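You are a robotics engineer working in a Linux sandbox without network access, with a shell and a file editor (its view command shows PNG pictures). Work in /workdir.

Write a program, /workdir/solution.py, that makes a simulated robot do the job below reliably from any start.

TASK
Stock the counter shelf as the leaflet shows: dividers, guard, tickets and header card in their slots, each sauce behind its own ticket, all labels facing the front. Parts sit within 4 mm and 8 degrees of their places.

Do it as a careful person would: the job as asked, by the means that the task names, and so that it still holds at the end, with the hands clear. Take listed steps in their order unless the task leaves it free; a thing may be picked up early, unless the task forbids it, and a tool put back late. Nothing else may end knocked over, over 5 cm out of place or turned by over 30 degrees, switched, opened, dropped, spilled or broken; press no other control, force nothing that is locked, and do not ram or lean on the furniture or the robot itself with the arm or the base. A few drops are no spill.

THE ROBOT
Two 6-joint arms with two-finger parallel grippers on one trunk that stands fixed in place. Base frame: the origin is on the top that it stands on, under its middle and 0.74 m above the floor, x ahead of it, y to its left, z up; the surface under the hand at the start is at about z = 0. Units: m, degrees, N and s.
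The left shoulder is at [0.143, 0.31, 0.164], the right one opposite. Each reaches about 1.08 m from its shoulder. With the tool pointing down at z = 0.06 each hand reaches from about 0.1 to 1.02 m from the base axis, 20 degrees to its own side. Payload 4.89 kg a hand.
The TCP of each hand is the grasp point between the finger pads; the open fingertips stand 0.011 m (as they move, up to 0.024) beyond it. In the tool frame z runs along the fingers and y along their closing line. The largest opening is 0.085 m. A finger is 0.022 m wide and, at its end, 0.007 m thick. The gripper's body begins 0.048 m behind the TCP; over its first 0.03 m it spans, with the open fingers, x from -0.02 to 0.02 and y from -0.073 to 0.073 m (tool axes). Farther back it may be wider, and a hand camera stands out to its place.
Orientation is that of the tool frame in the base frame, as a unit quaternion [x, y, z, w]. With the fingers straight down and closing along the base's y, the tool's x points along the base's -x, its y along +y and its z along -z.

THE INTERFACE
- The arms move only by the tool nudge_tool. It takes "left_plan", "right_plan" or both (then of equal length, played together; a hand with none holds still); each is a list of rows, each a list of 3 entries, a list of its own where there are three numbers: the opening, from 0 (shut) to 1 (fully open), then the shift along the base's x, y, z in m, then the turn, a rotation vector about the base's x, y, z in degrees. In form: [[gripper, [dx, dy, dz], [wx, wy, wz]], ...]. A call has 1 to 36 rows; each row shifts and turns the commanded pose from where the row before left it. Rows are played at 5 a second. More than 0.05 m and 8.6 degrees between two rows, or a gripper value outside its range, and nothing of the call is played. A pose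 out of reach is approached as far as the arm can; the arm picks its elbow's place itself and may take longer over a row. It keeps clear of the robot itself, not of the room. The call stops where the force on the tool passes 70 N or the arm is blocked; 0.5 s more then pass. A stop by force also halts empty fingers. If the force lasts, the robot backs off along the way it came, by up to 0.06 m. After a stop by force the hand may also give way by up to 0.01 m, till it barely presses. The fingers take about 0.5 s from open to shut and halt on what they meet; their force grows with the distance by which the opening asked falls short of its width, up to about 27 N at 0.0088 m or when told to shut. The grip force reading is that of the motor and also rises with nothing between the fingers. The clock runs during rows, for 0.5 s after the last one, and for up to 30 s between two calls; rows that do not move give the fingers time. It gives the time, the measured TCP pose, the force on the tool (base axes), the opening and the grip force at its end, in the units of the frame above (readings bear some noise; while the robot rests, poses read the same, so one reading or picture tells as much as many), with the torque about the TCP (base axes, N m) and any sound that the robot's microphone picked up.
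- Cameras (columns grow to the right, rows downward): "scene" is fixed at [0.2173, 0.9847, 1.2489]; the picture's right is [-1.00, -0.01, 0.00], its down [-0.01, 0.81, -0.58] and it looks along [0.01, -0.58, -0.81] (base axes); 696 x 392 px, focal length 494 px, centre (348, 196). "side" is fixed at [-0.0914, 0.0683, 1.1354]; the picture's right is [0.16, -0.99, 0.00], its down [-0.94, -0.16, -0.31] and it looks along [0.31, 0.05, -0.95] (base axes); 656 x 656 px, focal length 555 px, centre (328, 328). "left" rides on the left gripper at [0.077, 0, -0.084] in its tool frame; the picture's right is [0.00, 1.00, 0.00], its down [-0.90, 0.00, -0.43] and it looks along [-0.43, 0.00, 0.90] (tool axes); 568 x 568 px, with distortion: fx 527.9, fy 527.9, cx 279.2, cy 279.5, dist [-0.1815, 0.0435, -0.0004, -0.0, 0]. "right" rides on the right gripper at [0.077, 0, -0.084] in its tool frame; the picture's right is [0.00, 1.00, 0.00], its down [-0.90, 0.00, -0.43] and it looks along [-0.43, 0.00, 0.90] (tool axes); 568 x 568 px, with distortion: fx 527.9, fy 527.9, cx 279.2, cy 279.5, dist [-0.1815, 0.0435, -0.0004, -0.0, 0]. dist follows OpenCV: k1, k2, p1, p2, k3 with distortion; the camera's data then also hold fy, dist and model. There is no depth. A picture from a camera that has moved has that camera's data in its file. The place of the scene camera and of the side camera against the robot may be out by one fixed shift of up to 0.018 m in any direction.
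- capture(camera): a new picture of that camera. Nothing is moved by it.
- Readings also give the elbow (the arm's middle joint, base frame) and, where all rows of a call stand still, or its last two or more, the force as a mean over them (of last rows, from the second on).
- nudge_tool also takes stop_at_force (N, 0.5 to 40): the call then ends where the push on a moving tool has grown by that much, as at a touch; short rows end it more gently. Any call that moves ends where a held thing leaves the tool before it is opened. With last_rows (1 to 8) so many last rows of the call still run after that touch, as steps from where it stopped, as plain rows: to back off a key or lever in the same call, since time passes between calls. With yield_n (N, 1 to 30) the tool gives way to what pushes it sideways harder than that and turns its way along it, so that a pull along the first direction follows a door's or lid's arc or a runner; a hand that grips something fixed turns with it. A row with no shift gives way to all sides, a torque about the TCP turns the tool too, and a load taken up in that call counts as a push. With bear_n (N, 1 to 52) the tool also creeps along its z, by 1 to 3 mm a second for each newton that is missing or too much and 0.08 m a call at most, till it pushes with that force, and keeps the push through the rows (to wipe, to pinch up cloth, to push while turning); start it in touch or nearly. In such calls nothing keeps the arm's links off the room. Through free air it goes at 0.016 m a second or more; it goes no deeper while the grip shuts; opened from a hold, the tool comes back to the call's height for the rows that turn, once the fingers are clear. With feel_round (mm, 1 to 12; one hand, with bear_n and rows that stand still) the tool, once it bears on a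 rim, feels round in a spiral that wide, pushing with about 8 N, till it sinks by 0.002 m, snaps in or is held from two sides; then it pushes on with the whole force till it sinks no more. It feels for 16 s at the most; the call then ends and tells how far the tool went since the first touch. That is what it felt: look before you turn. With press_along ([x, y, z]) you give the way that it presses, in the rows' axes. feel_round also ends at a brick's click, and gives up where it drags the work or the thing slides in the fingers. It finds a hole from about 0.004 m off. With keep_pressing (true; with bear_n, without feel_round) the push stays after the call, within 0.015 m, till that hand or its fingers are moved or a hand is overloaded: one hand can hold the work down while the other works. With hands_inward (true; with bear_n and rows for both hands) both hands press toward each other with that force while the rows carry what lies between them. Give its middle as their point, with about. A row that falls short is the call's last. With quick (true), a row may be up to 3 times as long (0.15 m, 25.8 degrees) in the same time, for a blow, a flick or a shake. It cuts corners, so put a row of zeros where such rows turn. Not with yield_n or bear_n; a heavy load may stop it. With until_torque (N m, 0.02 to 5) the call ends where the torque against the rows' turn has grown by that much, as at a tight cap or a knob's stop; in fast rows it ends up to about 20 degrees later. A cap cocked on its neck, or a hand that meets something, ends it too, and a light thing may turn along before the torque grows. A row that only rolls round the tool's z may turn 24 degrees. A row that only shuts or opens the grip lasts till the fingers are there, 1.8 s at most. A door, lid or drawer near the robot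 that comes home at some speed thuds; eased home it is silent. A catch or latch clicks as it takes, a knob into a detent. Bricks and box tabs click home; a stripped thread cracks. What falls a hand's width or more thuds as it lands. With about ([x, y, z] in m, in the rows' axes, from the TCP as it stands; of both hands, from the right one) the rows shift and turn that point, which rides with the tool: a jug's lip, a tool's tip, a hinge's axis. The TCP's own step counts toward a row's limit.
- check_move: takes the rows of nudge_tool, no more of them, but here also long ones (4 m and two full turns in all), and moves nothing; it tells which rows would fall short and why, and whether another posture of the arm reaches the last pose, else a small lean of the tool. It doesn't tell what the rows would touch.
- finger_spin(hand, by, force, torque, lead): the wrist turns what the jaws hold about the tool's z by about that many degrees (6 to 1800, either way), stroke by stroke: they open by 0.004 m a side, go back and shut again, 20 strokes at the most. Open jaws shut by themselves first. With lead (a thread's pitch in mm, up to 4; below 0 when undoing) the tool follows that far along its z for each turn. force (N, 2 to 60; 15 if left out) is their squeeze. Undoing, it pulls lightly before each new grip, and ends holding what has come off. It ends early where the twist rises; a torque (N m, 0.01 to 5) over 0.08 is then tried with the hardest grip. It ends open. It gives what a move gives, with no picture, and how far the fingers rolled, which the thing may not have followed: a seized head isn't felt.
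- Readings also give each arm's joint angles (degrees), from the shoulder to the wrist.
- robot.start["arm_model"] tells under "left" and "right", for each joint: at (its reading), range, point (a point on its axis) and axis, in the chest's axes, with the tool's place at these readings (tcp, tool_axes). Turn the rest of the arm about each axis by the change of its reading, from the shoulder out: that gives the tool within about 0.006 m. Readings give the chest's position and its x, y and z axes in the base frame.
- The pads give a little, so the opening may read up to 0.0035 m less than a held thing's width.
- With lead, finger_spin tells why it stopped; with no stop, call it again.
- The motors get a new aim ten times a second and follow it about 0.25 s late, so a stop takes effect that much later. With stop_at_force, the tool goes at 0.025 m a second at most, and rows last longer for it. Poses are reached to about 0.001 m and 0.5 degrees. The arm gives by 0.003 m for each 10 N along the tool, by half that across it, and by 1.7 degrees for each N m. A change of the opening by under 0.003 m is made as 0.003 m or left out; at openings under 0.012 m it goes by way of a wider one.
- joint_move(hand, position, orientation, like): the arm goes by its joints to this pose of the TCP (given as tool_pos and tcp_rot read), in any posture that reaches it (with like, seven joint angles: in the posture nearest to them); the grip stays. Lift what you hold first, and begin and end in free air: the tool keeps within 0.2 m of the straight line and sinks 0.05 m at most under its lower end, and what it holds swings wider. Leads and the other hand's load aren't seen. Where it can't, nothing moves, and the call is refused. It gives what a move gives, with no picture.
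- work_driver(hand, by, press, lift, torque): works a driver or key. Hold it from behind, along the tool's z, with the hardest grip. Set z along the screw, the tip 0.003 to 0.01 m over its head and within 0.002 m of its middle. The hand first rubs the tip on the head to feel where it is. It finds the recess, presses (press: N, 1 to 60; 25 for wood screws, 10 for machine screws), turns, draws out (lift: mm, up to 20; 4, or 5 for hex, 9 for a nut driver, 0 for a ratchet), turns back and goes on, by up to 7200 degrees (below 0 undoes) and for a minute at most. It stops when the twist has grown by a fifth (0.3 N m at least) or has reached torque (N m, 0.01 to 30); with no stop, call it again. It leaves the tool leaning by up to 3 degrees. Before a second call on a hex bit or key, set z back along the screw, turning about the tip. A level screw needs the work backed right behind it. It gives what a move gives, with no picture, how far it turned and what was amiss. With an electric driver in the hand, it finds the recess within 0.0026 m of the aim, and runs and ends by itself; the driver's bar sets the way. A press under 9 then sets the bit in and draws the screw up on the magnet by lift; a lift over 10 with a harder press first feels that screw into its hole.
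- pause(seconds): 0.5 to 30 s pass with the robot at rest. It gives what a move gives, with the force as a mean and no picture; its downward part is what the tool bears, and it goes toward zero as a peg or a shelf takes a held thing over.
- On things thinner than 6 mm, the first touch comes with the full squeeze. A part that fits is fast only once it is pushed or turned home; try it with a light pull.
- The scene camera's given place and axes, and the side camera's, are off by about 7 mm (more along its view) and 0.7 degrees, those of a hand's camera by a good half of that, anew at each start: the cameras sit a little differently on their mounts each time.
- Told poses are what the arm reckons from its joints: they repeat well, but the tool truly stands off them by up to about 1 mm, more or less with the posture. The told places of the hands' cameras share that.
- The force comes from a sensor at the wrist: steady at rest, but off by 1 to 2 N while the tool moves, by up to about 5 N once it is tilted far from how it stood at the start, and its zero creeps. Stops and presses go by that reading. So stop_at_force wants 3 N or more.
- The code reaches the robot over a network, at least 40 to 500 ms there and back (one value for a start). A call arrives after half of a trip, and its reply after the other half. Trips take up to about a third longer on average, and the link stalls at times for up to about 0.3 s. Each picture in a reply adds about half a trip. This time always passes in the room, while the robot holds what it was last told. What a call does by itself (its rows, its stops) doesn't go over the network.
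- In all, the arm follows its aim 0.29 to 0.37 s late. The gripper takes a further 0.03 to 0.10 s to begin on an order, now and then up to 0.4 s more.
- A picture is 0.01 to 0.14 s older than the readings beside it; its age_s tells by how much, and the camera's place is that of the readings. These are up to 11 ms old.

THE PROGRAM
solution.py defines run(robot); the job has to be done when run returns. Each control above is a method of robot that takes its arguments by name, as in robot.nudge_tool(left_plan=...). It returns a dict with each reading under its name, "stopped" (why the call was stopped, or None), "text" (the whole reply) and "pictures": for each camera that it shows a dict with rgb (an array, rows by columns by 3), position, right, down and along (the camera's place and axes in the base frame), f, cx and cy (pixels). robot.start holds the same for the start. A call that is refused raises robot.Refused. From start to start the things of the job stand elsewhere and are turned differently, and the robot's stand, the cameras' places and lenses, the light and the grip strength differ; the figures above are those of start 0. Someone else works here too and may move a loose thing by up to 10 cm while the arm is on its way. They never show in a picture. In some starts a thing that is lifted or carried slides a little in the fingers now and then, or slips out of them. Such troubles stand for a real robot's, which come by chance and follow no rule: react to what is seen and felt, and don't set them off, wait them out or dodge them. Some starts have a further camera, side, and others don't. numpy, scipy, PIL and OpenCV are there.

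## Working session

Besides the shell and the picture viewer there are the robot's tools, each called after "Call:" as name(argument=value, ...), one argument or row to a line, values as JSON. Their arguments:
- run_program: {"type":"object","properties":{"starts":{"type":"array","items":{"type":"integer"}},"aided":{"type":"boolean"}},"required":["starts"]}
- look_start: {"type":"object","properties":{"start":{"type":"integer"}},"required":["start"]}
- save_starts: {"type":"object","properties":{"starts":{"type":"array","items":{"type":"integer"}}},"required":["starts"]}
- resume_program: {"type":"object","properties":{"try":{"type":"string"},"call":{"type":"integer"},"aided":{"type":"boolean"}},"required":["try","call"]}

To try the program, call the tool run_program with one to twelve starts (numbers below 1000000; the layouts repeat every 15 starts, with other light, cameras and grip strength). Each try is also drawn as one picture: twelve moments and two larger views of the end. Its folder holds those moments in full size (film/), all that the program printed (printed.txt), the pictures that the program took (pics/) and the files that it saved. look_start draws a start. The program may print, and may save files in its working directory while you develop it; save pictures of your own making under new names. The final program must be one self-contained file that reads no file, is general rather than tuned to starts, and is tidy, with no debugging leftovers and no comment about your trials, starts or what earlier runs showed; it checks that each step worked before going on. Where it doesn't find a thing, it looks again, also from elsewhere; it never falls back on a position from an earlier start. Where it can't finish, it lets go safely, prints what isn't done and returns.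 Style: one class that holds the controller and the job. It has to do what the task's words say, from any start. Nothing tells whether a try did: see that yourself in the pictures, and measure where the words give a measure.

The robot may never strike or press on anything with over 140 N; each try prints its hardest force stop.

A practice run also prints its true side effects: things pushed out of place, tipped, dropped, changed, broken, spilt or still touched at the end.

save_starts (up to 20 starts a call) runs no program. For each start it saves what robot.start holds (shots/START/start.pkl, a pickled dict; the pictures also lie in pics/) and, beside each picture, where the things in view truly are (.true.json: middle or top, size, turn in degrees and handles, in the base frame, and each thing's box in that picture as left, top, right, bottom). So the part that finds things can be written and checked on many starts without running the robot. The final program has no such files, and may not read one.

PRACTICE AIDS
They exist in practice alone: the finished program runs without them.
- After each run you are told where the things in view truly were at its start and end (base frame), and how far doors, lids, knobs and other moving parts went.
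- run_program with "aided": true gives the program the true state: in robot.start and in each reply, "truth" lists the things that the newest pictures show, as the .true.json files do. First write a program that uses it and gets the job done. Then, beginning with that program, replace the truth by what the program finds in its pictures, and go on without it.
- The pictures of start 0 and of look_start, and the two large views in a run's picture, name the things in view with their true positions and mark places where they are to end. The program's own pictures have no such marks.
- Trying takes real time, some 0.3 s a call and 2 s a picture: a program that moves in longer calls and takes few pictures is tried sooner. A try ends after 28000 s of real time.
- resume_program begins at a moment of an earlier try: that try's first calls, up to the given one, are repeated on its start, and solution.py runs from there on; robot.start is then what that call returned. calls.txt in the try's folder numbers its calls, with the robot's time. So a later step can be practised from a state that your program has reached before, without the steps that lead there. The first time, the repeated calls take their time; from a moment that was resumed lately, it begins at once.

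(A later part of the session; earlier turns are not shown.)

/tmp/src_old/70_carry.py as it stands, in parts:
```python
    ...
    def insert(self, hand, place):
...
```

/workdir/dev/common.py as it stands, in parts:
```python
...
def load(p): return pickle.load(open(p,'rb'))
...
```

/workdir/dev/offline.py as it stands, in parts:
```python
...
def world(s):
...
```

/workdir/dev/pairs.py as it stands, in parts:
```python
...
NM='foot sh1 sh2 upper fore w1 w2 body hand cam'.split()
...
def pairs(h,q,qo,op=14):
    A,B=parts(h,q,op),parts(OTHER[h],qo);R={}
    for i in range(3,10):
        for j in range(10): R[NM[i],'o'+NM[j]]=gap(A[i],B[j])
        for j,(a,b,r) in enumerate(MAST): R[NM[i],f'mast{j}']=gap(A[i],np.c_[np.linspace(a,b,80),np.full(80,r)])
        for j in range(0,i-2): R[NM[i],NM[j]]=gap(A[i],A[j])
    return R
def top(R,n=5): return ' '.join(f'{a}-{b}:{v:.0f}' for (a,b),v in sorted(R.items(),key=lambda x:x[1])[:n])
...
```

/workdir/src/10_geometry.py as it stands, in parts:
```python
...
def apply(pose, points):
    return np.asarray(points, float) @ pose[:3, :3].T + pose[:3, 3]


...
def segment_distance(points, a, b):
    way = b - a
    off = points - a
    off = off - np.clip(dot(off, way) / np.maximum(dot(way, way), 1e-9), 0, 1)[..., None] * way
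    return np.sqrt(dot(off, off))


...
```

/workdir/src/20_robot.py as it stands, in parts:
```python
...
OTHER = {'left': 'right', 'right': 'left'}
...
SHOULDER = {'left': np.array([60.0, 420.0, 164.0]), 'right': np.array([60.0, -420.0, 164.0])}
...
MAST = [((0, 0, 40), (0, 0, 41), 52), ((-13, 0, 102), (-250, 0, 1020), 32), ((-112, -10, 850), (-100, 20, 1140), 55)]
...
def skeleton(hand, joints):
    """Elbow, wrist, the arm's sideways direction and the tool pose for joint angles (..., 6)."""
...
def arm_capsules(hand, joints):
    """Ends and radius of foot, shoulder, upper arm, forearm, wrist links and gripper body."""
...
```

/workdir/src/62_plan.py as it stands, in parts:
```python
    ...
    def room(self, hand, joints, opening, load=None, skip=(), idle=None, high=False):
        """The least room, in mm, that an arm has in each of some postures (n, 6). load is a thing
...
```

Call:
run_program(
  starts=[3,4],
  aided=true,
)

```text
start 3: the program ran to its end; ended at 68 s after 712 calls; force stops 0; side effects: none; picture: runs/021_start3/film.png
truly, at the start (base frame, m): shelf divider middle [0.418, -0.19, 0.032], turned -16.0 degrees; shelf divider middle [0.405, -0.236, 0.032], turned -16.0 degrees; shelf divider middle [0.391, -0.282, 0.032], turned -16.0 degrees; front guard middle [0.32, -0.364, 0.022], turned -16.0 degrees; header card middle [0.333, -0.321, 0.046], turned -16.0 degrees; peanut butter price ticket middle [0.22, -0.226, 0.028], turned -106.0 degrees; sesame paste price ticket middle [0.28, -0.243, 0.028], turned -106.0 degrees; hot pot dip price ticket middle [0.242, -0.151, 0.028], turned -106.0 degrees; oyster sauce price ticket middle [0.302, -0.168, 0.028], turned -106.0 degrees; small sesame paste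 jar middle [0.325, 0.477, 0.044], turned -29.0 degrees; small peanut butter jar middle [0.34, 0.401, 0.044], turned -114.0 degrees; small hot pot dip jar middle [0.356, 0.324, 0.052], turned -4.0 degrees; small peanut butter jar middle [0.402, 0.493, 0.044], turned -159.0 degrees; small sesame paste jar middle [0.417, 0.416, 0.044], turned -99.0 degrees; small hot pot dip jar middle [0.432, 0.339, 0.052], turned -64.0 degrees; small oyster sauce bottle middle [0.494, 0.431, 0.063], turned -134.0 degrees
truly, at the end (base frame, m): shelf divider middle [0.418, -0.19, 0.032], turned -16.0 degrees; shelf divider middle [0.405, -0.236, 0.032], turned -16.0 degrees; shelf divider middle [0.391, -0.282, 0.032], turned -16.0 degrees; front guard middle [0.32, -0.364, 0.022], turned -16.0 degrees; header card middle [0.333, -0.321, 0.046], turned -16.0 degrees; peanut butter price ticket middle [0.22, -0.226, 0.028], turned -106.0 degrees; sesame paste price ticket middle [0.28, -0.243, 0.028], turned -106.0 degrees; hot pot dip price ticket middle [0.242, -0.151, 0.028], turned -106.0 degrees; oyster sauce price ticket middle [0.302, -0.168, 0.028], turned -106.0 degrees; small sesame paste jar middle [0.325, 0.477, 0.044], turned -29.0 degrees; small peanut butter jar middle [0.34, 0.401, 0.044], turned -114.0 degrees; small hot pot dip jar middle [0.356, 0.324, 0.052], turned -4.0 degrees; small peanut butter jar middle [0.402, 0.493, 0.044], turned -159.0 degrees; small sesame paste jar middle [0.417, 0.416, 0.044], turned -99.0 degrees; small hot pot dip jar middle [0.432, 0.339, 0.052], turned -64.0 degrees; small oyster sauce bottle middle [0.494, 0.431, 0.063], turned -134.0 degrees

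start 4: the program ran to its end; ended at 115 s after 712 calls; force stops 0; side effects: none; picture: runs/021_start4/film.png
truly, at the start (base frame, m): shelf divider middle [0.345, -0.156, 0.032], turned -10.0 degrees; shelf divider middle [0.337, -0.203, 0.032], turned -10.0 degrees; shelf divider middle [0.328, -0.251, 0.032], turned -10.0 degrees; front guard middle [0.266, -0.34, 0.022], turned -10.0 degrees; header card middle [0.274, -0.296, 0.046], turned -10.0 degrees; peanut butter price ticket middle [0.152, -0.213, 0.028], turned -100.0 degrees; sesame paste price ticket middle [0.213, -0.224, 0.028], turned -100.0 degrees; hot pot dip price ticket middle [0.166, -0.136, 0.028], turned -100.0 degrees; oyster sauce price ticket middle [0.227, -0.147, 0.028], turned -100.0 degrees; small sesame paste jar middle [0.27, 0.505, 0.044], turned -36.0 degrees; small peanut butter jar middle [0.274, 0.427, 0.044], turned -121.0 degrees; small hot pot dip jar middle [0.279, 0.35, 0.052], turned -11.0 degrees; small peanut butter jar middle [0.347, 0.51, 0.044], turned -166.0 degrees; small sesame paste jar middle [0.352, 0.432, 0.044], turned -106.0 degrees; small hot pot dip jar middle [0.357, 0.354, 0.052], turned -71.0 degrees; small oyster sauce bottle middle [0.43, 0.437, 0.063], turned -141.0 degrees
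truly, at the end (base frame, m): shelf divider middle [0.345, -0.156, 0.032], turned -10.0 degrees; shelf divider middle [0.337, -0.203, 0.032], turned -10.0 degrees; shelf divider middle [0.328, -0.251, 0.032], turned -10.0 degrees; front guard middle [0.266, -0.34, 0.022], turned -10.0 degrees; header card middle [0.274, -0.296, 0.046], turned -10.0 degrees; peanut butter price ticket middle [0.152, -0.213, 0.028], turned -100.0 degrees; sesame paste price ticket middle [0.213, -0.224, 0.028], turned -100.0 degrees; hot pot dip price ticket middle [0.166, -0.136, 0.028], turned -100.0 degrees; oyster sauce price ticket middle [0.227, -0.147, 0.028], turned -100.0 degrees; small sesame paste jar middle [0.27, 0.505, 0.044], turned -36.0 degrees; small peanut butter jar middle [0.274, 0.427, 0.044], turned -121.0 degrees; small hot pot dip jar middle [0.279, 0.35, 0.052], turned -11.0 degrees; small peanut butter jar middle [0.347, 0.51, 0.044], turned -166.0 degrees; small sesame paste jar middle [0.352, 0.432, 0.044], turned -106.0 degrees; small hot pot dip jar middle [0.357, 0.354, 0.052], turned -71.0 degrees; small oyster sauce bottle middle [0.43, 0.437, 0.063], turned -141.0 degrees
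```

```bash
cd /workdir; cat > dev/probe.py <<'E'
import sys,re;sys.path.insert(0,'/workdir/dev')
from pairs import *
from collections import Counter
D=sum((load(f) for f in glob.glob('/workdir/runs/021*/probe.pkl')),[]);OK=[];BAD=[];why=Counter()
for h,Q,qo,t in D:
    m=re.search(r'\(row (\d+): ([^;]*);',t)
    k=int(m[1])-1 if m else 36;why[m[2] if m else 'ok']+=1
    if m and 'body' in m[2]: BAD.append((h,Q[k],qo,Q[k-1] if k else None,k))
    OK+=[(h,Q[i],qo) for i in {k-1,k-4,k-9} if i>=0]
print(why)
PO=[pairs(*a) for a in OK];PB=[pairs(*a[:3]) for a in BAD];pickle.dump((OK,BAD,PO,PB),open('/tmp/probe.pkl','wb'))
low={k:min(p[k] for p in PO) for k in PO[0]};print(top(low,45))
S=world(3)[0];S.things=[];S.fixture={}
un=[(b,p,S.room(b[0],b[1][None],14,idle=b[2])[0]) for b,p in zip(BAD,PB)];un=[u for u in un if u[2]>1.5];print(len(BAD),'refused;',len(un),'unforeseen')
for b,p,r in sorted(un,key=lambda u:-u[2])[:45]: print(b[0][0],b[4],b[1].round(),round(r),top({k:v for k,v in p.items() if k!=('upper','foot')},3))
E
time python3 dev/probe.py
```

```text
Counter({'ok': 1099, "the arm would meet the robot's body": 230, 'the arm would meet the other arm': 71})
hand-sh2:-27 cam-fore:-25 w1-mast1:-15 fore-mast1:-14 hand-mast0:-13 cam-w1:-13 cam-osh1:-13 hand-osh1:-12 w2-mast1:-9 hand-sh1:-9 upper-mast1:-9 cam-mast1:-7 hand-fore:-6 cam-sh2:-4 hand-upper:-2 hand-mast1:-1 hand-ofoot:0 body-mast1:0 w2-osh1:5 hand-oupper:5 cam-sh1:5 body-osh1:6 cam-ofoot:7 hand-ofore:8 body-fore:9 hand-w1:9 w2-ofore:11 fore-sh1:12 w2-oupper:13 body-ofore:16 w2-osh2:18 w1-sh2:18 cam-osh2:19 cam-upper:21 cam-oupper:22 body-oupper:23 w1-sh1:24 w2-sh2:25 upper-foot:26 body-osh2:28 body-mast0:30 hand-foot:31 body-sh2:31 cam-mast0:32 hand-osh2:33
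230 refused; 113 unforeseen
l 31 [  6. -57. 137.  76. 113. 105.] 37 hand-sh1:27 hand-sh2:49 body-fore:52
l 17 [ 75.  57.  29. 112.  68. 153.] 37 upper-mast1:26 hand-oupper:50 w2-ofore:54
l 24 [-130.  -72.  139.   78.  102.  149.] 37 hand-sh2:23 hand-sh1:32 hand-upper:49
l 18 [ 72.  58.  36. 106. 127. 126.] 37 hand-fore:31 hand-w1:39 body-fore:39
l 17 [ 72.  59.  28. 100.  96. -50.] 37 upper-mast1:38 hand-osh1:52 body-fore:60
l 29 [-13. -59. 138.  79.  89.  91.] 37 hand-sh2:21 hand-upper:46 body-fore:60
l 25 [ 65.   3. 111.  90.  78. -36.] 37 hand-mast1:21 body-fore:60 hand-mast0:65
r 27 [ 55. -58. 142.  86.  95. -81.] 37 hand-sh2:25 hand-upper:50 hand-sh1:55
r 23 [ 71.  61.  34. 108. 122.  -6.] 37 upper-mast1:41 cam-fore:42 cam-w1:43
r 17 [ 75.  56.  27. 123. 104. 109.] 37 upper-mast1:27 w2-ofore:36 body-ofore:46
r 28 [ 97. -52. 138.  73. 124. 149.] 37 hand-sh1:26 hand-fore:37 body-fore:42
r 17 [  75.   55.   29.   62.  111. -115.] 37 upper-mast1:28 hand-osh1:43 body-fore:53
r 18 [ 51. -54. 141.  86.  91.  86.] 37 hand-sh2:26 hand-upper:51 body-fore:60
r 17 [ 18. -22. 136.  68.  70.  28.] 37 hand-sh2:21 hand-upper:45 body-fore:60
r 32 [-14. -57. 141.  83.  91. -63.] 37 hand-sh2:22 hand-upper:47 body-fore:60
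l 17 [  75.   59.   37.  129.   91. -116.] 37 upper-mast1:23 hand-osh1:47 body-fore:60
l 19 [ 17. -50. 141.  84.  84. -81.] 37 hand-sh2:23 hand-upper:48 body-fore:60
l 21 [  47.  -58.  139.   81.   89. -120.] 37 hand-sh2:23 hand-upper:48 body-fore:60
l 28 [ -17.  -72.  138.   73.   71. -154.] 37 hand-sh2:23 hand-upper:47 body-fore:60
l 26 [  1. -52. 142.  83. 117. -63.] 37 cam-fore:27 hand-sh1:30 cam-w1:39
l 17 [  76.   58.   30.  121.  108. -138.] 37 upper-mast1:21 w2-ofore:50 body-fore:55
r 17 [-56. -48. 134.  59. 131.   8.] 37 hand-sh1:26 cam-fore:33 upper-mast1:34
r 17 [  75.   56.   42.  116.  115. -104.] 37 upper-mast1:28 hand-osh1:46 body-fore:50
r 23 [ -15.  -51.  145.   91.   89. -108.] 37 hand-sh2:22 hand-upper:47 hand-sh1:56
r 29 [ 39. -68. 138.  80.  88.  85.] 37 hand-sh2:24 hand-upper:49 body-fore:60
r 24 [ 18. -60. 138.  76. 112. 122.] 37 hand-sh1:22 hand-sh2:41 body-fore:52
r 27 [ -39.  -50.  147.   96.   88. -102.] 37 hand-sh2:20 upper-mast1:21 hand-upper:45
l 28 [  7. -47. 147.  96.  94. -97.] 36 hand-sh2:20 hand-upper:45 hand-sh1:50
l 27 [  50.  -69.  139.   76.  101. -150.] 35 hand-sh2:19 hand-sh1:22 hand-upper:45
r 27 [ 68. -10. 127. 123.  80. 120.] 35 hand-mast1:20 cam-mast1:45 body-mast1:57
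r 18 [ 82.   9.  86.  67. 101. -37.] 34 hand-mast1:19 w1-mast1:36 w2-mast1:43
l 31 [ 44. -60. 145.  89. 104. 110.] 33 hand-sh2:19 hand-sh1:36 hand-upper:44
l 34 [ 31. -46. 146.  86. 115. 138.] 32 hand-sh2:18 hand-sh1:20 hand-upper:44
r 23 [-90. -54. 145.  84.  66.  48.] 32 hand-sh2:18 hand-upper:42 body-fore:60
l 32 [ 68. -51. 148.  96. 103. -81.] 31 hand-sh2:18 hand-sh1:39 hand-upper:43
r 31 [ 10. -59. 138.  77.  99.  85.] 31 hand-sh2:17 hand-sh1:33 hand-upper:43
r 34 [ 73.  45.  73. 125. 103. 156.] 30 cam-osh1:17 hand-ofoot:24 body-osh1:24
r 31 [ 63. -10. 130. 110.  79. -13.] 30 hand-mast1:17 hand-mast0:38 body-fore:60
l 31 [  44.  -43.  146.   91.   95. -113.] 30 hand-sh2:17 hand-sh1:40 hand-upper:42
r 34 [ 67.  -0. 131. 132.  87. 142.] 30 hand-mast1:17 hand-mast0:21 body-mast1:59
l 17 [ 74.  58.  21.  94.  89. -40.] 29 upper-mast1:31 w2-ofore:40 body-ofore:50
r 29 [-119.  -73.  139.   78.   98. -107.] 28 hand-sh2:16 hand-sh1:33 hand-upper:42
r 24 [ 74.   5. 117. 104.  96.  26.] 28 cam-mast1:16 hand-mast1:17 hand-mast0:24
r 30 [ 65. -10. 138. 128.  86.  17.] 27 hand-mast1:16 hand-mast0:24 body-mast1:58
l 30 [ 77.  -7. 101.  84.  95. 165.] 27 hand-mast1:18 body-mast1:56 w1-mast1:57
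real	0m26.760s
user	0m26.701s
sys	0m0.200s
```

```bash
cd /workdir; cat > dev/probe2.py <<'E'
import sys,re;sys.path.insert(0,'/workdir/dev')
from pairs import *
OK,BAD,_,_=load('/tmp/probe.pkl');S=world(3)[0];S.things=[];S.fixture={}
BAD=[b for b in BAD if S.room(b[0],b[1][None],14,idle=b[2])[0]>1.5]
def feats(h,q,qo):
    mid,wr,ac,T=skeleton(h,q);sh=SHOULDER[h];P={}
    for a in range(0,220,20):
        for s in(1,.85,.7): P[f'elbow{a}/{s}']=sh+s*(mid-sh)+a*ac
    for z in range(0,-260,-15):
        for x,y in((0,0),(30,0),(-30,0),(0,30),(0,-30)): P[f'tool{x},{y},{z}']=apply(T,[x,y,z])
    G={f'mast{j}':(np.array(a,float),np.array(b,float)) for j,(a,b,r) in enumerate(MAST)}
    for a in(0,30,60,100,136,170): G[f'sh{a}']=(sh+a*ac,sh+(a+.1)*ac)
    for n,c in zip(NM,arm_capsules(h,q)[:5]): G[n]=c[:2]
    for n,c in zip(NM,arm_capsules(OTHER[h],qo)[:5]): G['o'+n]=c[:2]
    X=np.array(list(P.values()));return [(p,g) for g in G for p in P],np.concatenate([segment_distance(X,*G[g]) for g in G])
names=feats(*OK[0])[0];FO=np.array([feats(*a)[1] for a in OK]);FB=np.array([feats(*a[:3])[1] for a in BAD]);low=np.sort(FO,0)[2];left=np.ones(len(FB),bool)
for _ in range(8):
    c=((FB<low+2)&left[:,None]&(FO.std(0)>5)).sum(0);o=np.argsort(-c)[:4];k=o[0];print([(names[j],int(c[j]),int(low[j])) for j in o],np.sort(FB[left&(FB[:,k]<low[k]+2),k]).round()[[0,-1]],np.sort(FO[:,k])[:6].round());left&=~(FB[:,k]<low[k]+2)
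    if not left.any(): break
print(left.sum())
E
time python3 dev/probe2.py
```

```text
[(('elbow140/0.85', 'mast1'), 15, 126), (('elbow100/0.7', 'mast1'), 15, 182), (('elbow160/0.85', 'mast1'), 14, 110), (('elbow180/0.85', 'mast1'), 13, 94)] [117. 128.] [124. 125. 127. 127. 128. 128.]
[(('tool30,0,-240', 'fore'), 7, 137), (('tool0,0,-210', 'fore'), 5, 145), (('tool0,30,-45', 'sh100'), 5, 127), (('elbow60/0.7', 'mast1'), 5, 187)] [137. 139.] [136. 137. 137. 137. 137. 137.]
[(('tool0,0,-210', 'fore'), 5, 145), (('tool-30,0,-225', 'fore'), 4, 132), (('tool0,30,-255', 'fore'), 4, 134), (('tool-30,0,-240', 'fore'), 4, 136)] [146. 147.] [139. 141. 145. 146. 146. 146.]
[(('tool-30,0,-225', 'fore'), 4, 132), (('tool-30,0,-240', 'fore'), 4, 136), (('tool0,30,-30', 'sh60'), 4, 117), (('tool0,30,-255', 'fore'), 4, 134)] [133. 134.] [133. 133. 133. 133. 133. 133.]
[(('tool-30,0,-240', 'fore'), 4, 136), (('tool0,30,-255', 'fore'), 4, 134), (('tool0,30,-15', 'mast1'), 4, 61), (('tool0,-30,0', 'sh170'), 4, 90)] [138. 138.] [132. 135. 136. 137. 137. 137.]
[(('tool0,30,-255', 'fore'), 4, 134), (('tool0,-30,0', 'sh170'), 4, 90), (('elbow60/0.7', 'mast1'), 4, 187), (('tool0,30,-30', 'sh60'), 3, 117)] [135. 136.] [132. 134. 135. 135. 135. 135.]
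[(('tool0,-30,0', 'sh170'), 4, 90), (('tool0,30,-45', 'sh60'), 3, 129), (('tool0,30,-15', 'sh60'), 3, 107), (('tool0,30,-30', 'sh60'), 3, 117)] [84. 92.] [84. 88. 91. 92. 92. 94.]
[(('tool0,30,-45', 'sh60'), 3, 129), (('tool0,30,-30', 'sh60'), 3, 117), (('tool0,30,-15', 'sh60'), 3, 107), (('tool0,30,-30', 'sh100'), 3, 118)] [125. 130.] [119. 126. 130. 132. 133. 134.]
67
real	0m10.952s
user	0m10.667s
sys	0m0.476s
```

```bash
cd /workdir; cat > /tmp/a.py <<'E'
import sys,re;sys.path.insert(0,'/workdir/dev')
from pairs import *
OK,BAD,_,_=load('/tmp/probe.pkl');S=world(3)[0];S.things=[];S.fixture={}
un=[(b,S.room(b[0],b[1][None],85,idle=b[2])[0]) for b in BAD];un=[u for u in un if u[1]>1.5];print(len(un))
for b,r in sorted(un,key=lambda u:-u[1])[:60]: 
    mid,wr,ac,T=skeleton(b[0],b[1]);e=SHOULDER[b[0]]+.85*(mid-SHOULDER[b[0]])+140*ac
    print(b[0][0],b[4],b[1].round(),round(r),top({k:v for k,v in pairs(*b[:3],85).items() if k!=('upper','foot')},2),e.round() if b[1][1]>30 else '')
print()
for a in OK:
    mid,wr,ac,T=skeleton(a[0],a[1]);e=SHOULDER[a[0]]+.85*(mid-SHOULDER[a[0]])+140*ac
    if segment_distance(e,*np.array(MAST[1][:2],float))<131: print(a[0][0],a[1].round(),e.round(),round(pairs(*a)['upper','mast1']))
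E
python3 /tmp/a.py | sed 's/\. / /g; s/  */ /g' | head -90
```

```text
51
l 17 [ 75 57 29 112 68 153.] 37 upper-mast1:26 hand-oupper:37 [ 5 90 359.]
l 18 [ 72 58 36 106 127 126.] 37 hand-fore:31 hand-w1:39 [ 23 85 355.]
l 17 [ 72 59 28 100 96 -50.] 37 hand-osh1:36 upper-mast1:38 [ 24 81 348.]
r 23 [ 71 61 34 108 122 -6.] 37 upper-mast1:41 cam-fore:42 [ 33 -75 339.]
r 17 [ 75 56 27 123 104 109.] 37 upper-mast1:27 w2-ofore:36 [ 3 -93 365.]
r 17 [ 75 55 29 62 111 -115.] 37 upper-mast1:28 hand-osh1:36 [ 0 -98 370.]
l 17 [ 75 59 37 129 91 -116.] 37 upper-mast1:23 hand-osh1:47 [ 7 84 350.]
l 17 [ 76 58 30 121 108 -138.] 37 upper-mast1:21 w2-ofore:50 [ 1 90 358.]
r 17 [ 75 56 42 116 115 -104.] 37 upper-mast1:28 hand-osh1:46 [ 4 -94 365.]
r 35 [ 47 -68 133 63 115 -117.] 29 hand-sh1:16 body-fore:50 
l 17 [ 74 58 21 94 89 -40.] 29 upper-mast1:31 w2-ofore:40 [ 11 88 358.]
r 35 [ 22 -70 132 56 115 -81.] 23 hand-sh1:13 cam-fore:43 
r 26 [-93 -26 132 56 119 108.] 20 hand-sh1:12 body-fore:47 
r 34 [141 -55 130 40 116 145.] 19 hand-sh1:11 hand-upper:24 
r 31 [-67 -25 124 35 96 23.] 17 hand-upper:11 hand-sh2:18 
r 17 [ 70 64 18 77 86 -61.] 17 hand-osh1:14 upper-mast1:37 [ 36 -68 324.]
r 17 [-56 -48 134 59 131 8.] 15 hand-sh1:10 cam-fore:33 
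l 17 [ 77 57 24 107 113 -147.] 14 upper-mast1:17 w2-ofore:21 [ -6 93 361.]
l 17 [-39 -58 137 90 66 -86.] 14 upper-mast1:9 body-fore:60 
l 31 [ 6 -57 137 76 113 105.] 13 hand-sh1:8 hand-sh2:29 
r 28 [ 97 -52 138 73 124 149.] 12 hand-sh1:8 hand-sh2:37 
r 34 [ 73 45 73 125 103 156.] 12 hand-ofoot:8 cam-osh1:17 [ 1 -134 419.]
l 27 [-66 -52 134 65 105 35.] 12 hand-sh1:8 hand-sh2:16 
l 34 [-150 -33 132 44 116 153.] 10 hand-sh1:7 hand-upper:22 
r 21 [-43 -51 136 74 112 98.] 8 hand-sh1:6 upper-mast1:9 
l 17 [-92 -36 135 56 123 92.] 8 hand-sh1:6 cam-sh2:30 
l 30 [ 67 55 57 131 59 -116.] 8 hand-ofoot:6 hand-osh1:11 [ 49 93 371.]
l 27 [ 50 -69 139 76 101 -150.] 8 hand-sh1:6 hand-sh2:30 
r 30 [ 17 -47 130 34 118 -42.] 7 cam-fore:6 hand-sh1:13 
l 23 [ 81 52 47 143 88 -131.] 6 upper-mast1:11 hand-oupper:17 [-32 116 386.]
r 24 [-146 -58 134 65 97 23.] 6 hand-sh1:5 hand-sh2:7 
r 35 [ -8 -61 129 56 90 -49.] 6 hand-sh2:5 hand-upper:17 
l 25 [-41 -53 118 65 95 60.] 6 upper-mast1:5 body-fore:60 
r 34 [-60 -55 127 56 97 -20.] 6 upper-mast1:5 hand-sh2:13 
r 32 [ 43 -38 132 55 123 -158.] 6 hand-sh1:5 hand-sh2:39 
l 28 [ 67 -6 135 131 81 44.] 5 hand-mast1:5 cam-mast1:12 
r 29 [-66 -54 131 81 79 25.] 5 fore-mast1:5 upper-mast1:43 
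r 24 [ 18 -60 138 76 112 122.] 5 hand-sh1:4 hand-sh2:18 
r 17 [ 70 67 15 93 109 115.] 4 upper-mast1:36 body-fore:55 [ 44 -59 304.]
l 30 [-64 -56 131 71 91 22.] 4 fore-mast1:4 upper-mast1:29 
r 25 [-52 -50 141 78 80 9.] 4 hand-sh2:4 upper-mast1:8 
r 29 [-63 -57 131 77 91 -41.] 4 fore-mast1:4 upper-mast1:18 
l 23 [-59 -55 129 80 84 58.] 3 upper-mast1:4 fore-mast1:23 
r 34 [-28 -66 153 96 110 153.] 3 hand-sh2:4 hand-sh1:18 
l 20 [-68 -54 121 84 90 94.] 3 fore-mast1:4 upper-mast1:53 
l 26 [ 1 -52 142 83 117 -63.] 2 hand-sh1:3 hand-sh2:21 
l 33 [-68 -54 127 75 96 -84.] 2 fore-mast1:3 upper-mast1:53 
l 30 [-135 -61 142 78 103 -7.] 2 hand-sh2:3 hand-sh1:24 
r 28 [ -63 -58 125 68 74 -147.] 2 fore-mast1:3 upper-mast1:10 
l 33 [ 54 -49 140 78 96 167.] 2 hand-sh2:3 hand-upper:28 
l 22 [ 87 -19 115 110 115 -159.] 2 hand-mast1:3 w2-mast1:13 

l [-41 -52 117 64 95 60.] [-62 125 384.] 6
l [ 72 58 36 105 127 126.] [ 23 85 356.] 41
l [ -40 -52 124 70 83 -101.] [-65 129 387.] 11
l [ 81 52 44 139 88 -131.] [-33 118 389.] 13
l [ 81 52 46 142 88 -131.] [-32 117 386.] 11
l [-51 -53 127 29 112 29.] [-12 108 382.] -9
r [ 71 61 31 105 122 -6.] [ 33 -76 341.] 42
r [ 71 61 33 107 122 -6.] [ 33 -76 339.] 42
r [-49 -52 129 75 74 -26.] [ -22 -112 384.] -8
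r [ -39 -55 138 83 86 -159.] [ -79 -124 373.] 10
r [ -39 -54 133 78 86 -159.] [ -76 -127 377.] 11
r [ -39 -55 141 85 86 -159.] [ -80 -124 371.] 10
l [-45 -51 110 58 91 -25.] [-40 121 390.] 0
r [-45 -52 130 65 103 35.] [ -43 -122 389.] 0
r [-37 -55 125 67 92 -97.] [ -92 -129 370.] 21
r [-43 -52 122 62 92 102.] [ -53 -122 385.] 1
r [ -38 -54 141 88 99 -166.] [ -88 -130 374.] 20
r [ -38 -55 144 90 99 -166.] [ -88 -130 374.] 20
```

```bash
cd /workdir; ls; ls src dev; wc -l src/*; cat src/00_head* src/10_geometry* src/20_robot*
```

```text
dev
pics
runs
shots
solution.py
src
start0
dev:
base.py
build.py
common.py
devview.py
ed.py
fitcol.py
fitcol2.py
fitmodel.py
geo.py
hooks.py
ins.py
jar.py
kin.py
l1.png
l3.png
l4.png
labels.pkl
lg.py
m0.png
m1.png
m2.png
m3.png
m_scene.png
m_side.png
mock.py
model0.pkl
mont.py
o0.png
o1.png
o10.png
o11.png
o12.png
o13.png
o14.png
o15.png
o16.png
o17.png
o18.png
o19.png
o2.png
o20.png
o21.png
o22.png
o23.png
o3.png
o4.png
o5.png
o6.png
o7.png
o8.png
o9.png
offline.py
ortho.py
pairs.py
plane.py
probe.py
probe2.py
seg.py
show.py
tk.pkl
tk.py
w0.pkl
w1.pkl
w10.pkl
w11.pkl
w12.pkl
w13.pkl
w14.pkl
w2.pkl
w3.pkl
w4.pkl
w5.pkl
w6.pkl
w7.pkl
w8.pkl
w9.pkl
x1.py
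x2.py
x3.py
x4.py

src:
00_head.py
10_geometry.py
20_robot.py
30_things.py
40_vision.py
45_labels.py
60_class.py
62_plan.py
63_move.py
64_look.py
65_survey.py
70_carry.py
80_job.py
90_run.py
    8 src/00_head.py
   93 src/10_geometry.py
  141 src/20_robot.py
  301 src/30_things.py
  259 src/40_vision.py
   69 src/45_labels.py
   47 src/60_class.py
  132 src/62_plan.py
   89 src/63_move.py
  103 src/64_look.py
  139 src/65_survey.py
  159 src/70_carry.py
  129 src/80_job.py
    2 src/90_run.py
 1671 total
"""Stock the counter shelf: dividers, guard, header card, price tickets and eight sauces."""
from functools import lru_cache
from itertools import islice, permutations, product
from types import SimpleNamespace

import cv2
import numpy as np
from scipy.spatial.transform import Rotation
# ---------------------------------------------------------------- geometry (mm, degrees)

UP = np.array([0.0, 0.0, 1.0])


def unit(v):
    return v / np.maximum(np.sqrt(dot(v, v)), 1e-9)[..., None]


def dot(a, b):
    return np.einsum('...i,...i->...', a, b)


def wrap(angle):
    return (angle + 180.0) % 360.0 - 180.0


def shift(x=0.0, y=0.0, z=0.0):
    pose = np.eye(4)
    pose[:3, 3] = x, y, z
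    return pose


def turn(x=0.0, y=0.0, z=0.0):
    pose = np.eye(4)
    pose[:3, :3] = Rotation.from_rotvec([x, y, z], degrees=True).as_matrix()
    return pose


def stand(x, y, yaw, z=0.0):
    return shift(x, y, z) @ turn(z=yaw)


def twist(v):
    return shift(*v[:3]) @ turn(*v[3:])


def untwist(pose):
    return np.r_[pose[:3, 3], Rotation.from_matrix(pose[:3, :3]).as_rotvec(degrees=True)]


def invert(pose):
    return np.linalg.inv(pose)


def apply(pose, points):
    return np.asarray(points, float) @ pose[:3, :3].T + pose[:3, 3]


def yaw_of(pose):
    return np.degrees(np.arctan2(pose[1, 0] - pose[0, 1], pose[0, 0] + pose[1, 1]))


def tilt_of(pose):
    return np.degrees(np.arccos(np.clip(pose[2, 2], -1, 1)))


def step_between(a, b):
    """Shift and rotation vector, both in base axes, that lead from pose a to pose b."""
    return b[:3, 3] - a[:3, 3], Rotation.from_matrix(b[:3, :3] @ a[:3, :3].T).as_rotvec(degrees=True)


def line(a, b, step=5.0, angle=3.0):
    """Poses along the straight way from a (left out) to b."""
    move, spin = step_between(a, b)
    count = int(max(np.linalg.norm(move) / step, np.linalg.norm(spin) / angle)) + 1
    share = np.arange(1, count + 1)[:, None] / count
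    poses = np.tile(np.eye(4), (count, 1, 1))
    poses[:, :3, :3] = Rotation.from_rotvec(share * spin, degrees=True).as_matrix() @ a[:3, :3]
    poses[:, :3, 3] = a[:3, 3] + share * move
    return poses


def box(x0, x1, y0, y1, z0, z1):
    return np.sort(np.array([[x0, y0, z0], [x1, y1, z1]], float), axis=0)


def box_distance(points, boxes):
    """Signed distance of points (..., 3) from the nearest of some boxes (n, 2, 3)."""
    flat = np.ascontiguousarray(np.reshape(points, (-1, 3)).T)[:, None]
    low, high = np.ascontiguousarray(boxes.transpose(1, 2, 0))[..., None]
    over = np.maximum(low - flat, flat - high)
    return (np.sqrt((np.maximum(over, 0) ** 2).sum(0)) + np.minimum(over.max(0), 0)).min(0).reshape(points.shape[:-1])


def segment_distance(points, a, b):
    way = b - a
    off = points - a
    off = off - np.clip(dot(off, way) / np.maximum(dot(way, way), 1e-9), 0, 1)[..., None] * way
    return np.sqrt(dot(off, off))


DOWN = turn(y=180)
# ---------------------------------------------------------------- the robot's build

HANDS = ('left', 'right')
OTHER = {'left': 'right', 'right': 'left'}
SIDE = {'left': -1.0, 'right': 1.0}
SHOULDER = {'left': np.array([60.0, 420.0, 164.0]), 'right': np.array([60.0, -420.0, 164.0])}
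FOOT, UPPER_ARM, FOREARM, OFFSET, WRIST, TOOL = 101.0, 425.0, 392.0, 134.0, 100.0, 242.0
JOINT_LOW = np.array([-166.0, -90.0, 14.0, -55.0, 20.0, -171.0])
JOINT_HIGH = np.array([166.0, 105.0, 157.5, 250.0, 160.0, 171.0])
HIGH = np.array([-12.0, 72.0])
PARKED = np.array([100.0, -15.0, 40.0, 25.0, 90.0, 0.0])
FULL_OPENING = 85.2
CAMERA_SLANT = 25.4
CAMERA = shift(77, 0, -84) @ turn(y=-CAMERA_SLANT)
MAST = [((0, 0, 40), (0, 0, 41), 52), ((-13, 0, 102), (-250, 0, 1020), 32), ((-112, -10, 850), (-100, 20, 1140), 55)]


def joints_for(hand, poses):
    """Joint angles (..., 6) for tool poses; not a number where the arm does not reach."""
    side, along = SIDE[hand], poses[..., :3, 2]
    wrist = poses[..., :3, 3] - TOOL * along - SHOULDER[hand]
    with np.errstate(invalid='ignore', divide='ignore'):
        skew = np.arcsin(OFFSET / np.hypot(wrist[..., 0], wrist[..., 1]))
        heading = np.arctan2(wrist[..., 1], wrist[..., 0]) - side * skew
        out = np.stack([np.cos(heading), np.sin(heading), 0 * heading], -1)
        across = side * np.cross(UP, out)
        link = unit(side * np.cross(along, across))
        end = wrist - WRIST * link
        reach, rise = dot(end, out), end[..., 2]
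        elbow = np.arccos((reach ** 2 + rise ** 2 - UPPER_ARM ** 2 - FOREARM ** 2) / (2 * UPPER_ARM * FOREARM))
        lean = np.arctan2(reach, rise) - np.arctan2(FOREARM * np.sin(elbow), UPPER_ARM + FOREARM * np.cos(elbow))
        pitch = lean + elbow + np.arctan2(link[..., 2], dot(link, out))
        sway = np.arccos(np.clip(dot(along, across), -1, 1))
        roll = side * np.arctan2(dot(poses[..., :3, 1], link), -dot(poses[..., :3, 0], link))
    angles = np.degrees(np.stack([side * heading, lean, elbow, pitch, sway, roll], -1))
    angles[..., 0] = wrap(angles[..., 0])
    return angles


def skeleton(hand, joints):
    """Elbow, wrist, the arm's sideways direction and the tool pose for joint angles (..., 6)."""
    side = SIDE[hand]
    heading, lean, elbow, pitch, sway, roll = np.moveaxis(np.radians(joints), -1, 0)[..., None]
    out = np.concatenate([np.cos(heading), side * np.sin(heading), 0 * heading], -1)
    across = side * np.cross(UP, out)
    upper, fore, link = (np.sin(a) * out + np.cos(a) * UP
                         for a in (lean, lean + elbow, lean + elbow - pitch + np.pi / 2))
    along = np.cos(sway) * across + np.sin(sway) * side * np.cross(across, link)
    ahead = -np.cos(roll) * link - side * np.sin(roll) * np.cross(along, link)
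    middle = SHOULDER[hand] + UPPER_ARM * upper
    wrist = middle + FOREARM * fore
    poses = np.zeros(out.shape[:-1] + (4, 4))
    poses[..., :3, :] = np.stack([ahead, np.cross(along, ahead), along,
                                  wrist + OFFSET * across + WRIST * link + TOOL * along], -1)
    poses[..., 3, 3] = 1
    return middle, wrist, across, poses


def arm_capsules(hand, joints):
    """Ends and radius of foot, shoulder, upper arm, forearm, wrist links and gripper body."""
    middle, wrist, across, poses = skeleton(hand, joints)
    shoulder = SHOULDER[hand] + 0 * middle
    tip, along = poses[..., :3, 3], poses[..., :3, 2]
    return [(shoulder - 130 * UP, shoulder - 129 * UP, FOOT),
            (shoulder, shoulder + 31 * across, 81),
            (shoulder + 136 * across, shoulder + 137 * across, 87),
            (shoulder + 138 * across, middle + 130 * across, 62),
            (middle, wrist, 68),
            (wrist, wrist + OFFSET * across, 56),
            (wrist + OFFSET * across, tip - TOOL * along, 49),
            (tip - TOOL * along, tip - 136 * along, 39)]


def tip_depth(opening):
    """How far the fingertips stand beyond the tool's point."""
    return np.sqrt(57.5 ** 2 - (opening / 2 - 5.7) ** 2) - 33.0


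@lru_cache(maxsize=None)
def hand_spheres(opening):
    """Spheres (x, y, z, radius) in the tool frame that stand for fingers, palm and camera."""
    half, tip, share = opening / 2, tip_depth(opening), opening / FULL_OPENING
    knuckle = np.array([half + 25, tip - 51])
    crank = np.array([57 + 5 * share, -65 - 23 * share])
    finger = [(half + 3.5, tip - 3.5, 3.5, 8)] + [(half + 6.5, tip - back, 6.5, 5.5) for back in (12, 22, 33)]
    finger += [(half + 8, tip - 45, 7, 12), (half + 17, tip - 47, 6, 7)]
    finger += [(*(knuckle + t * (crank - knuckle)), 6.5, 8) for t in (0, 0.33, 0.67, 1)]
    spheres = [(sx * x, sy * y, z, r) for y, z, r, x in finger for sx in (-1, 1) for sy in (-1, 1)]
    spheres += [(0, y, -72, 22) for y in (-12, 12)] + [(0, y, -88, 22) for y in (-24, 24)]
    spheres += [(x, y, -112, 14) for x, y in ((24, 0), (17, 19), (17, -19), (-17, 19), (-17, -19))]
    spheres += [(-44, y, z, 13) for y in (-7, 7) for z in (-94, -113)]
    spheres += [(80, 0, -100, 19), (54, 0, -114, 9)]
    return np.array(spheres, float)


def arm_spheres(hand, joints):
    """Spheres (..., 33, 4) along an arm: 4 for its base, 17 for the long links, then the wrist."""
    spheres = [np.concatenate([a + share * (b - a), np.full(a.shape[:-1] + (1,), radius)], -1)
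               for (a, b, radius), count in zip(arm_capsules(hand, joints), (1, 2, 1, 9, 8, 4, 3, 5))
               for share in np.linspace(0, 1, count)]
    return np.stack(spheres, -2)


def carry(poses, spheres):
    """Spheres of the tool frame, for each of some tool poses, in the base frame."""
    centres = spheres[:, :3] @ np.swapaxes(poses[..., :3, :3], -1, -2) + poses[..., None, :3, 3]
    return np.concatenate([centres, np.broadcast_to(spheres[:, 3:], centres.shape[:-1] + (1,))], -1)


def raised(joints, share):
    """The posture that lies this share of the way up to the high one, with the tool turned the same."""
    lean, elbow = share * (HIGH - joints[1:3])
    return joints + [0, lean, elbow, lean + elbow, 0, 0]


def joint_line(a, b, step=2.5):
    return np.linspace(a, b, int(np.abs(b - a).max() / step) + 2)[1:]


def gaze(target, yaw, slant, distance):
    """The tool pose whose camera looks at a point along a yaw, so far off the vertical."""
    eye = shift(*target) @ turn(z=yaw) @ turn(y=-slant) @ DOWN @ shift(z=-distance)
    return eye @ invert(CAMERA)


def paced(hand, joints):
    """Tool poses, one a row, along a way of postures; the pace eases at each of its bends."""
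    joints = joints[np.r_[True, np.abs(np.diff(joints, axis=0)).max(1) > 1e-6]]
    steps, poses = np.diff(joints, axis=0), skeleton(hand, joints)[3]
    spins = np.einsum('nij,nij->n', poses[1:, :3, :3], poses[:-1, :3, :3])
    effort = np.max([np.linalg.norm(np.diff(poses[:, :3, 3], axis=0), axis=1) / 38, np.abs(steps).max(1, initial=0) / 6,
                     np.degrees(np.arccos(np.clip((spins - 1) / 2, -1, 1))) / 7], 0)
    spent = np.r_[0, np.cumsum(effort)]
    bends = np.flatnonzero(dot(unit(steps[1:]), unit(steps[:-1])) < 0.9) + 1
    marks = spent[np.r_[0, bends, -1]]
    times = []
    for begin, end in zip(marks, marks[1:]):
        count = int(end - begin) + 4
        pace = np.minimum(np.minimum(np.arange(count), np.arange(count)[::-1]) * 0.4 + 0.2, 1)
        times.extend(begin + (end - begin) * np.cumsum(pace) / pace.sum())
    return skeleton(hand, np.transpose([np.interp(times, spent, column) for column in joints.T]))[3]
```

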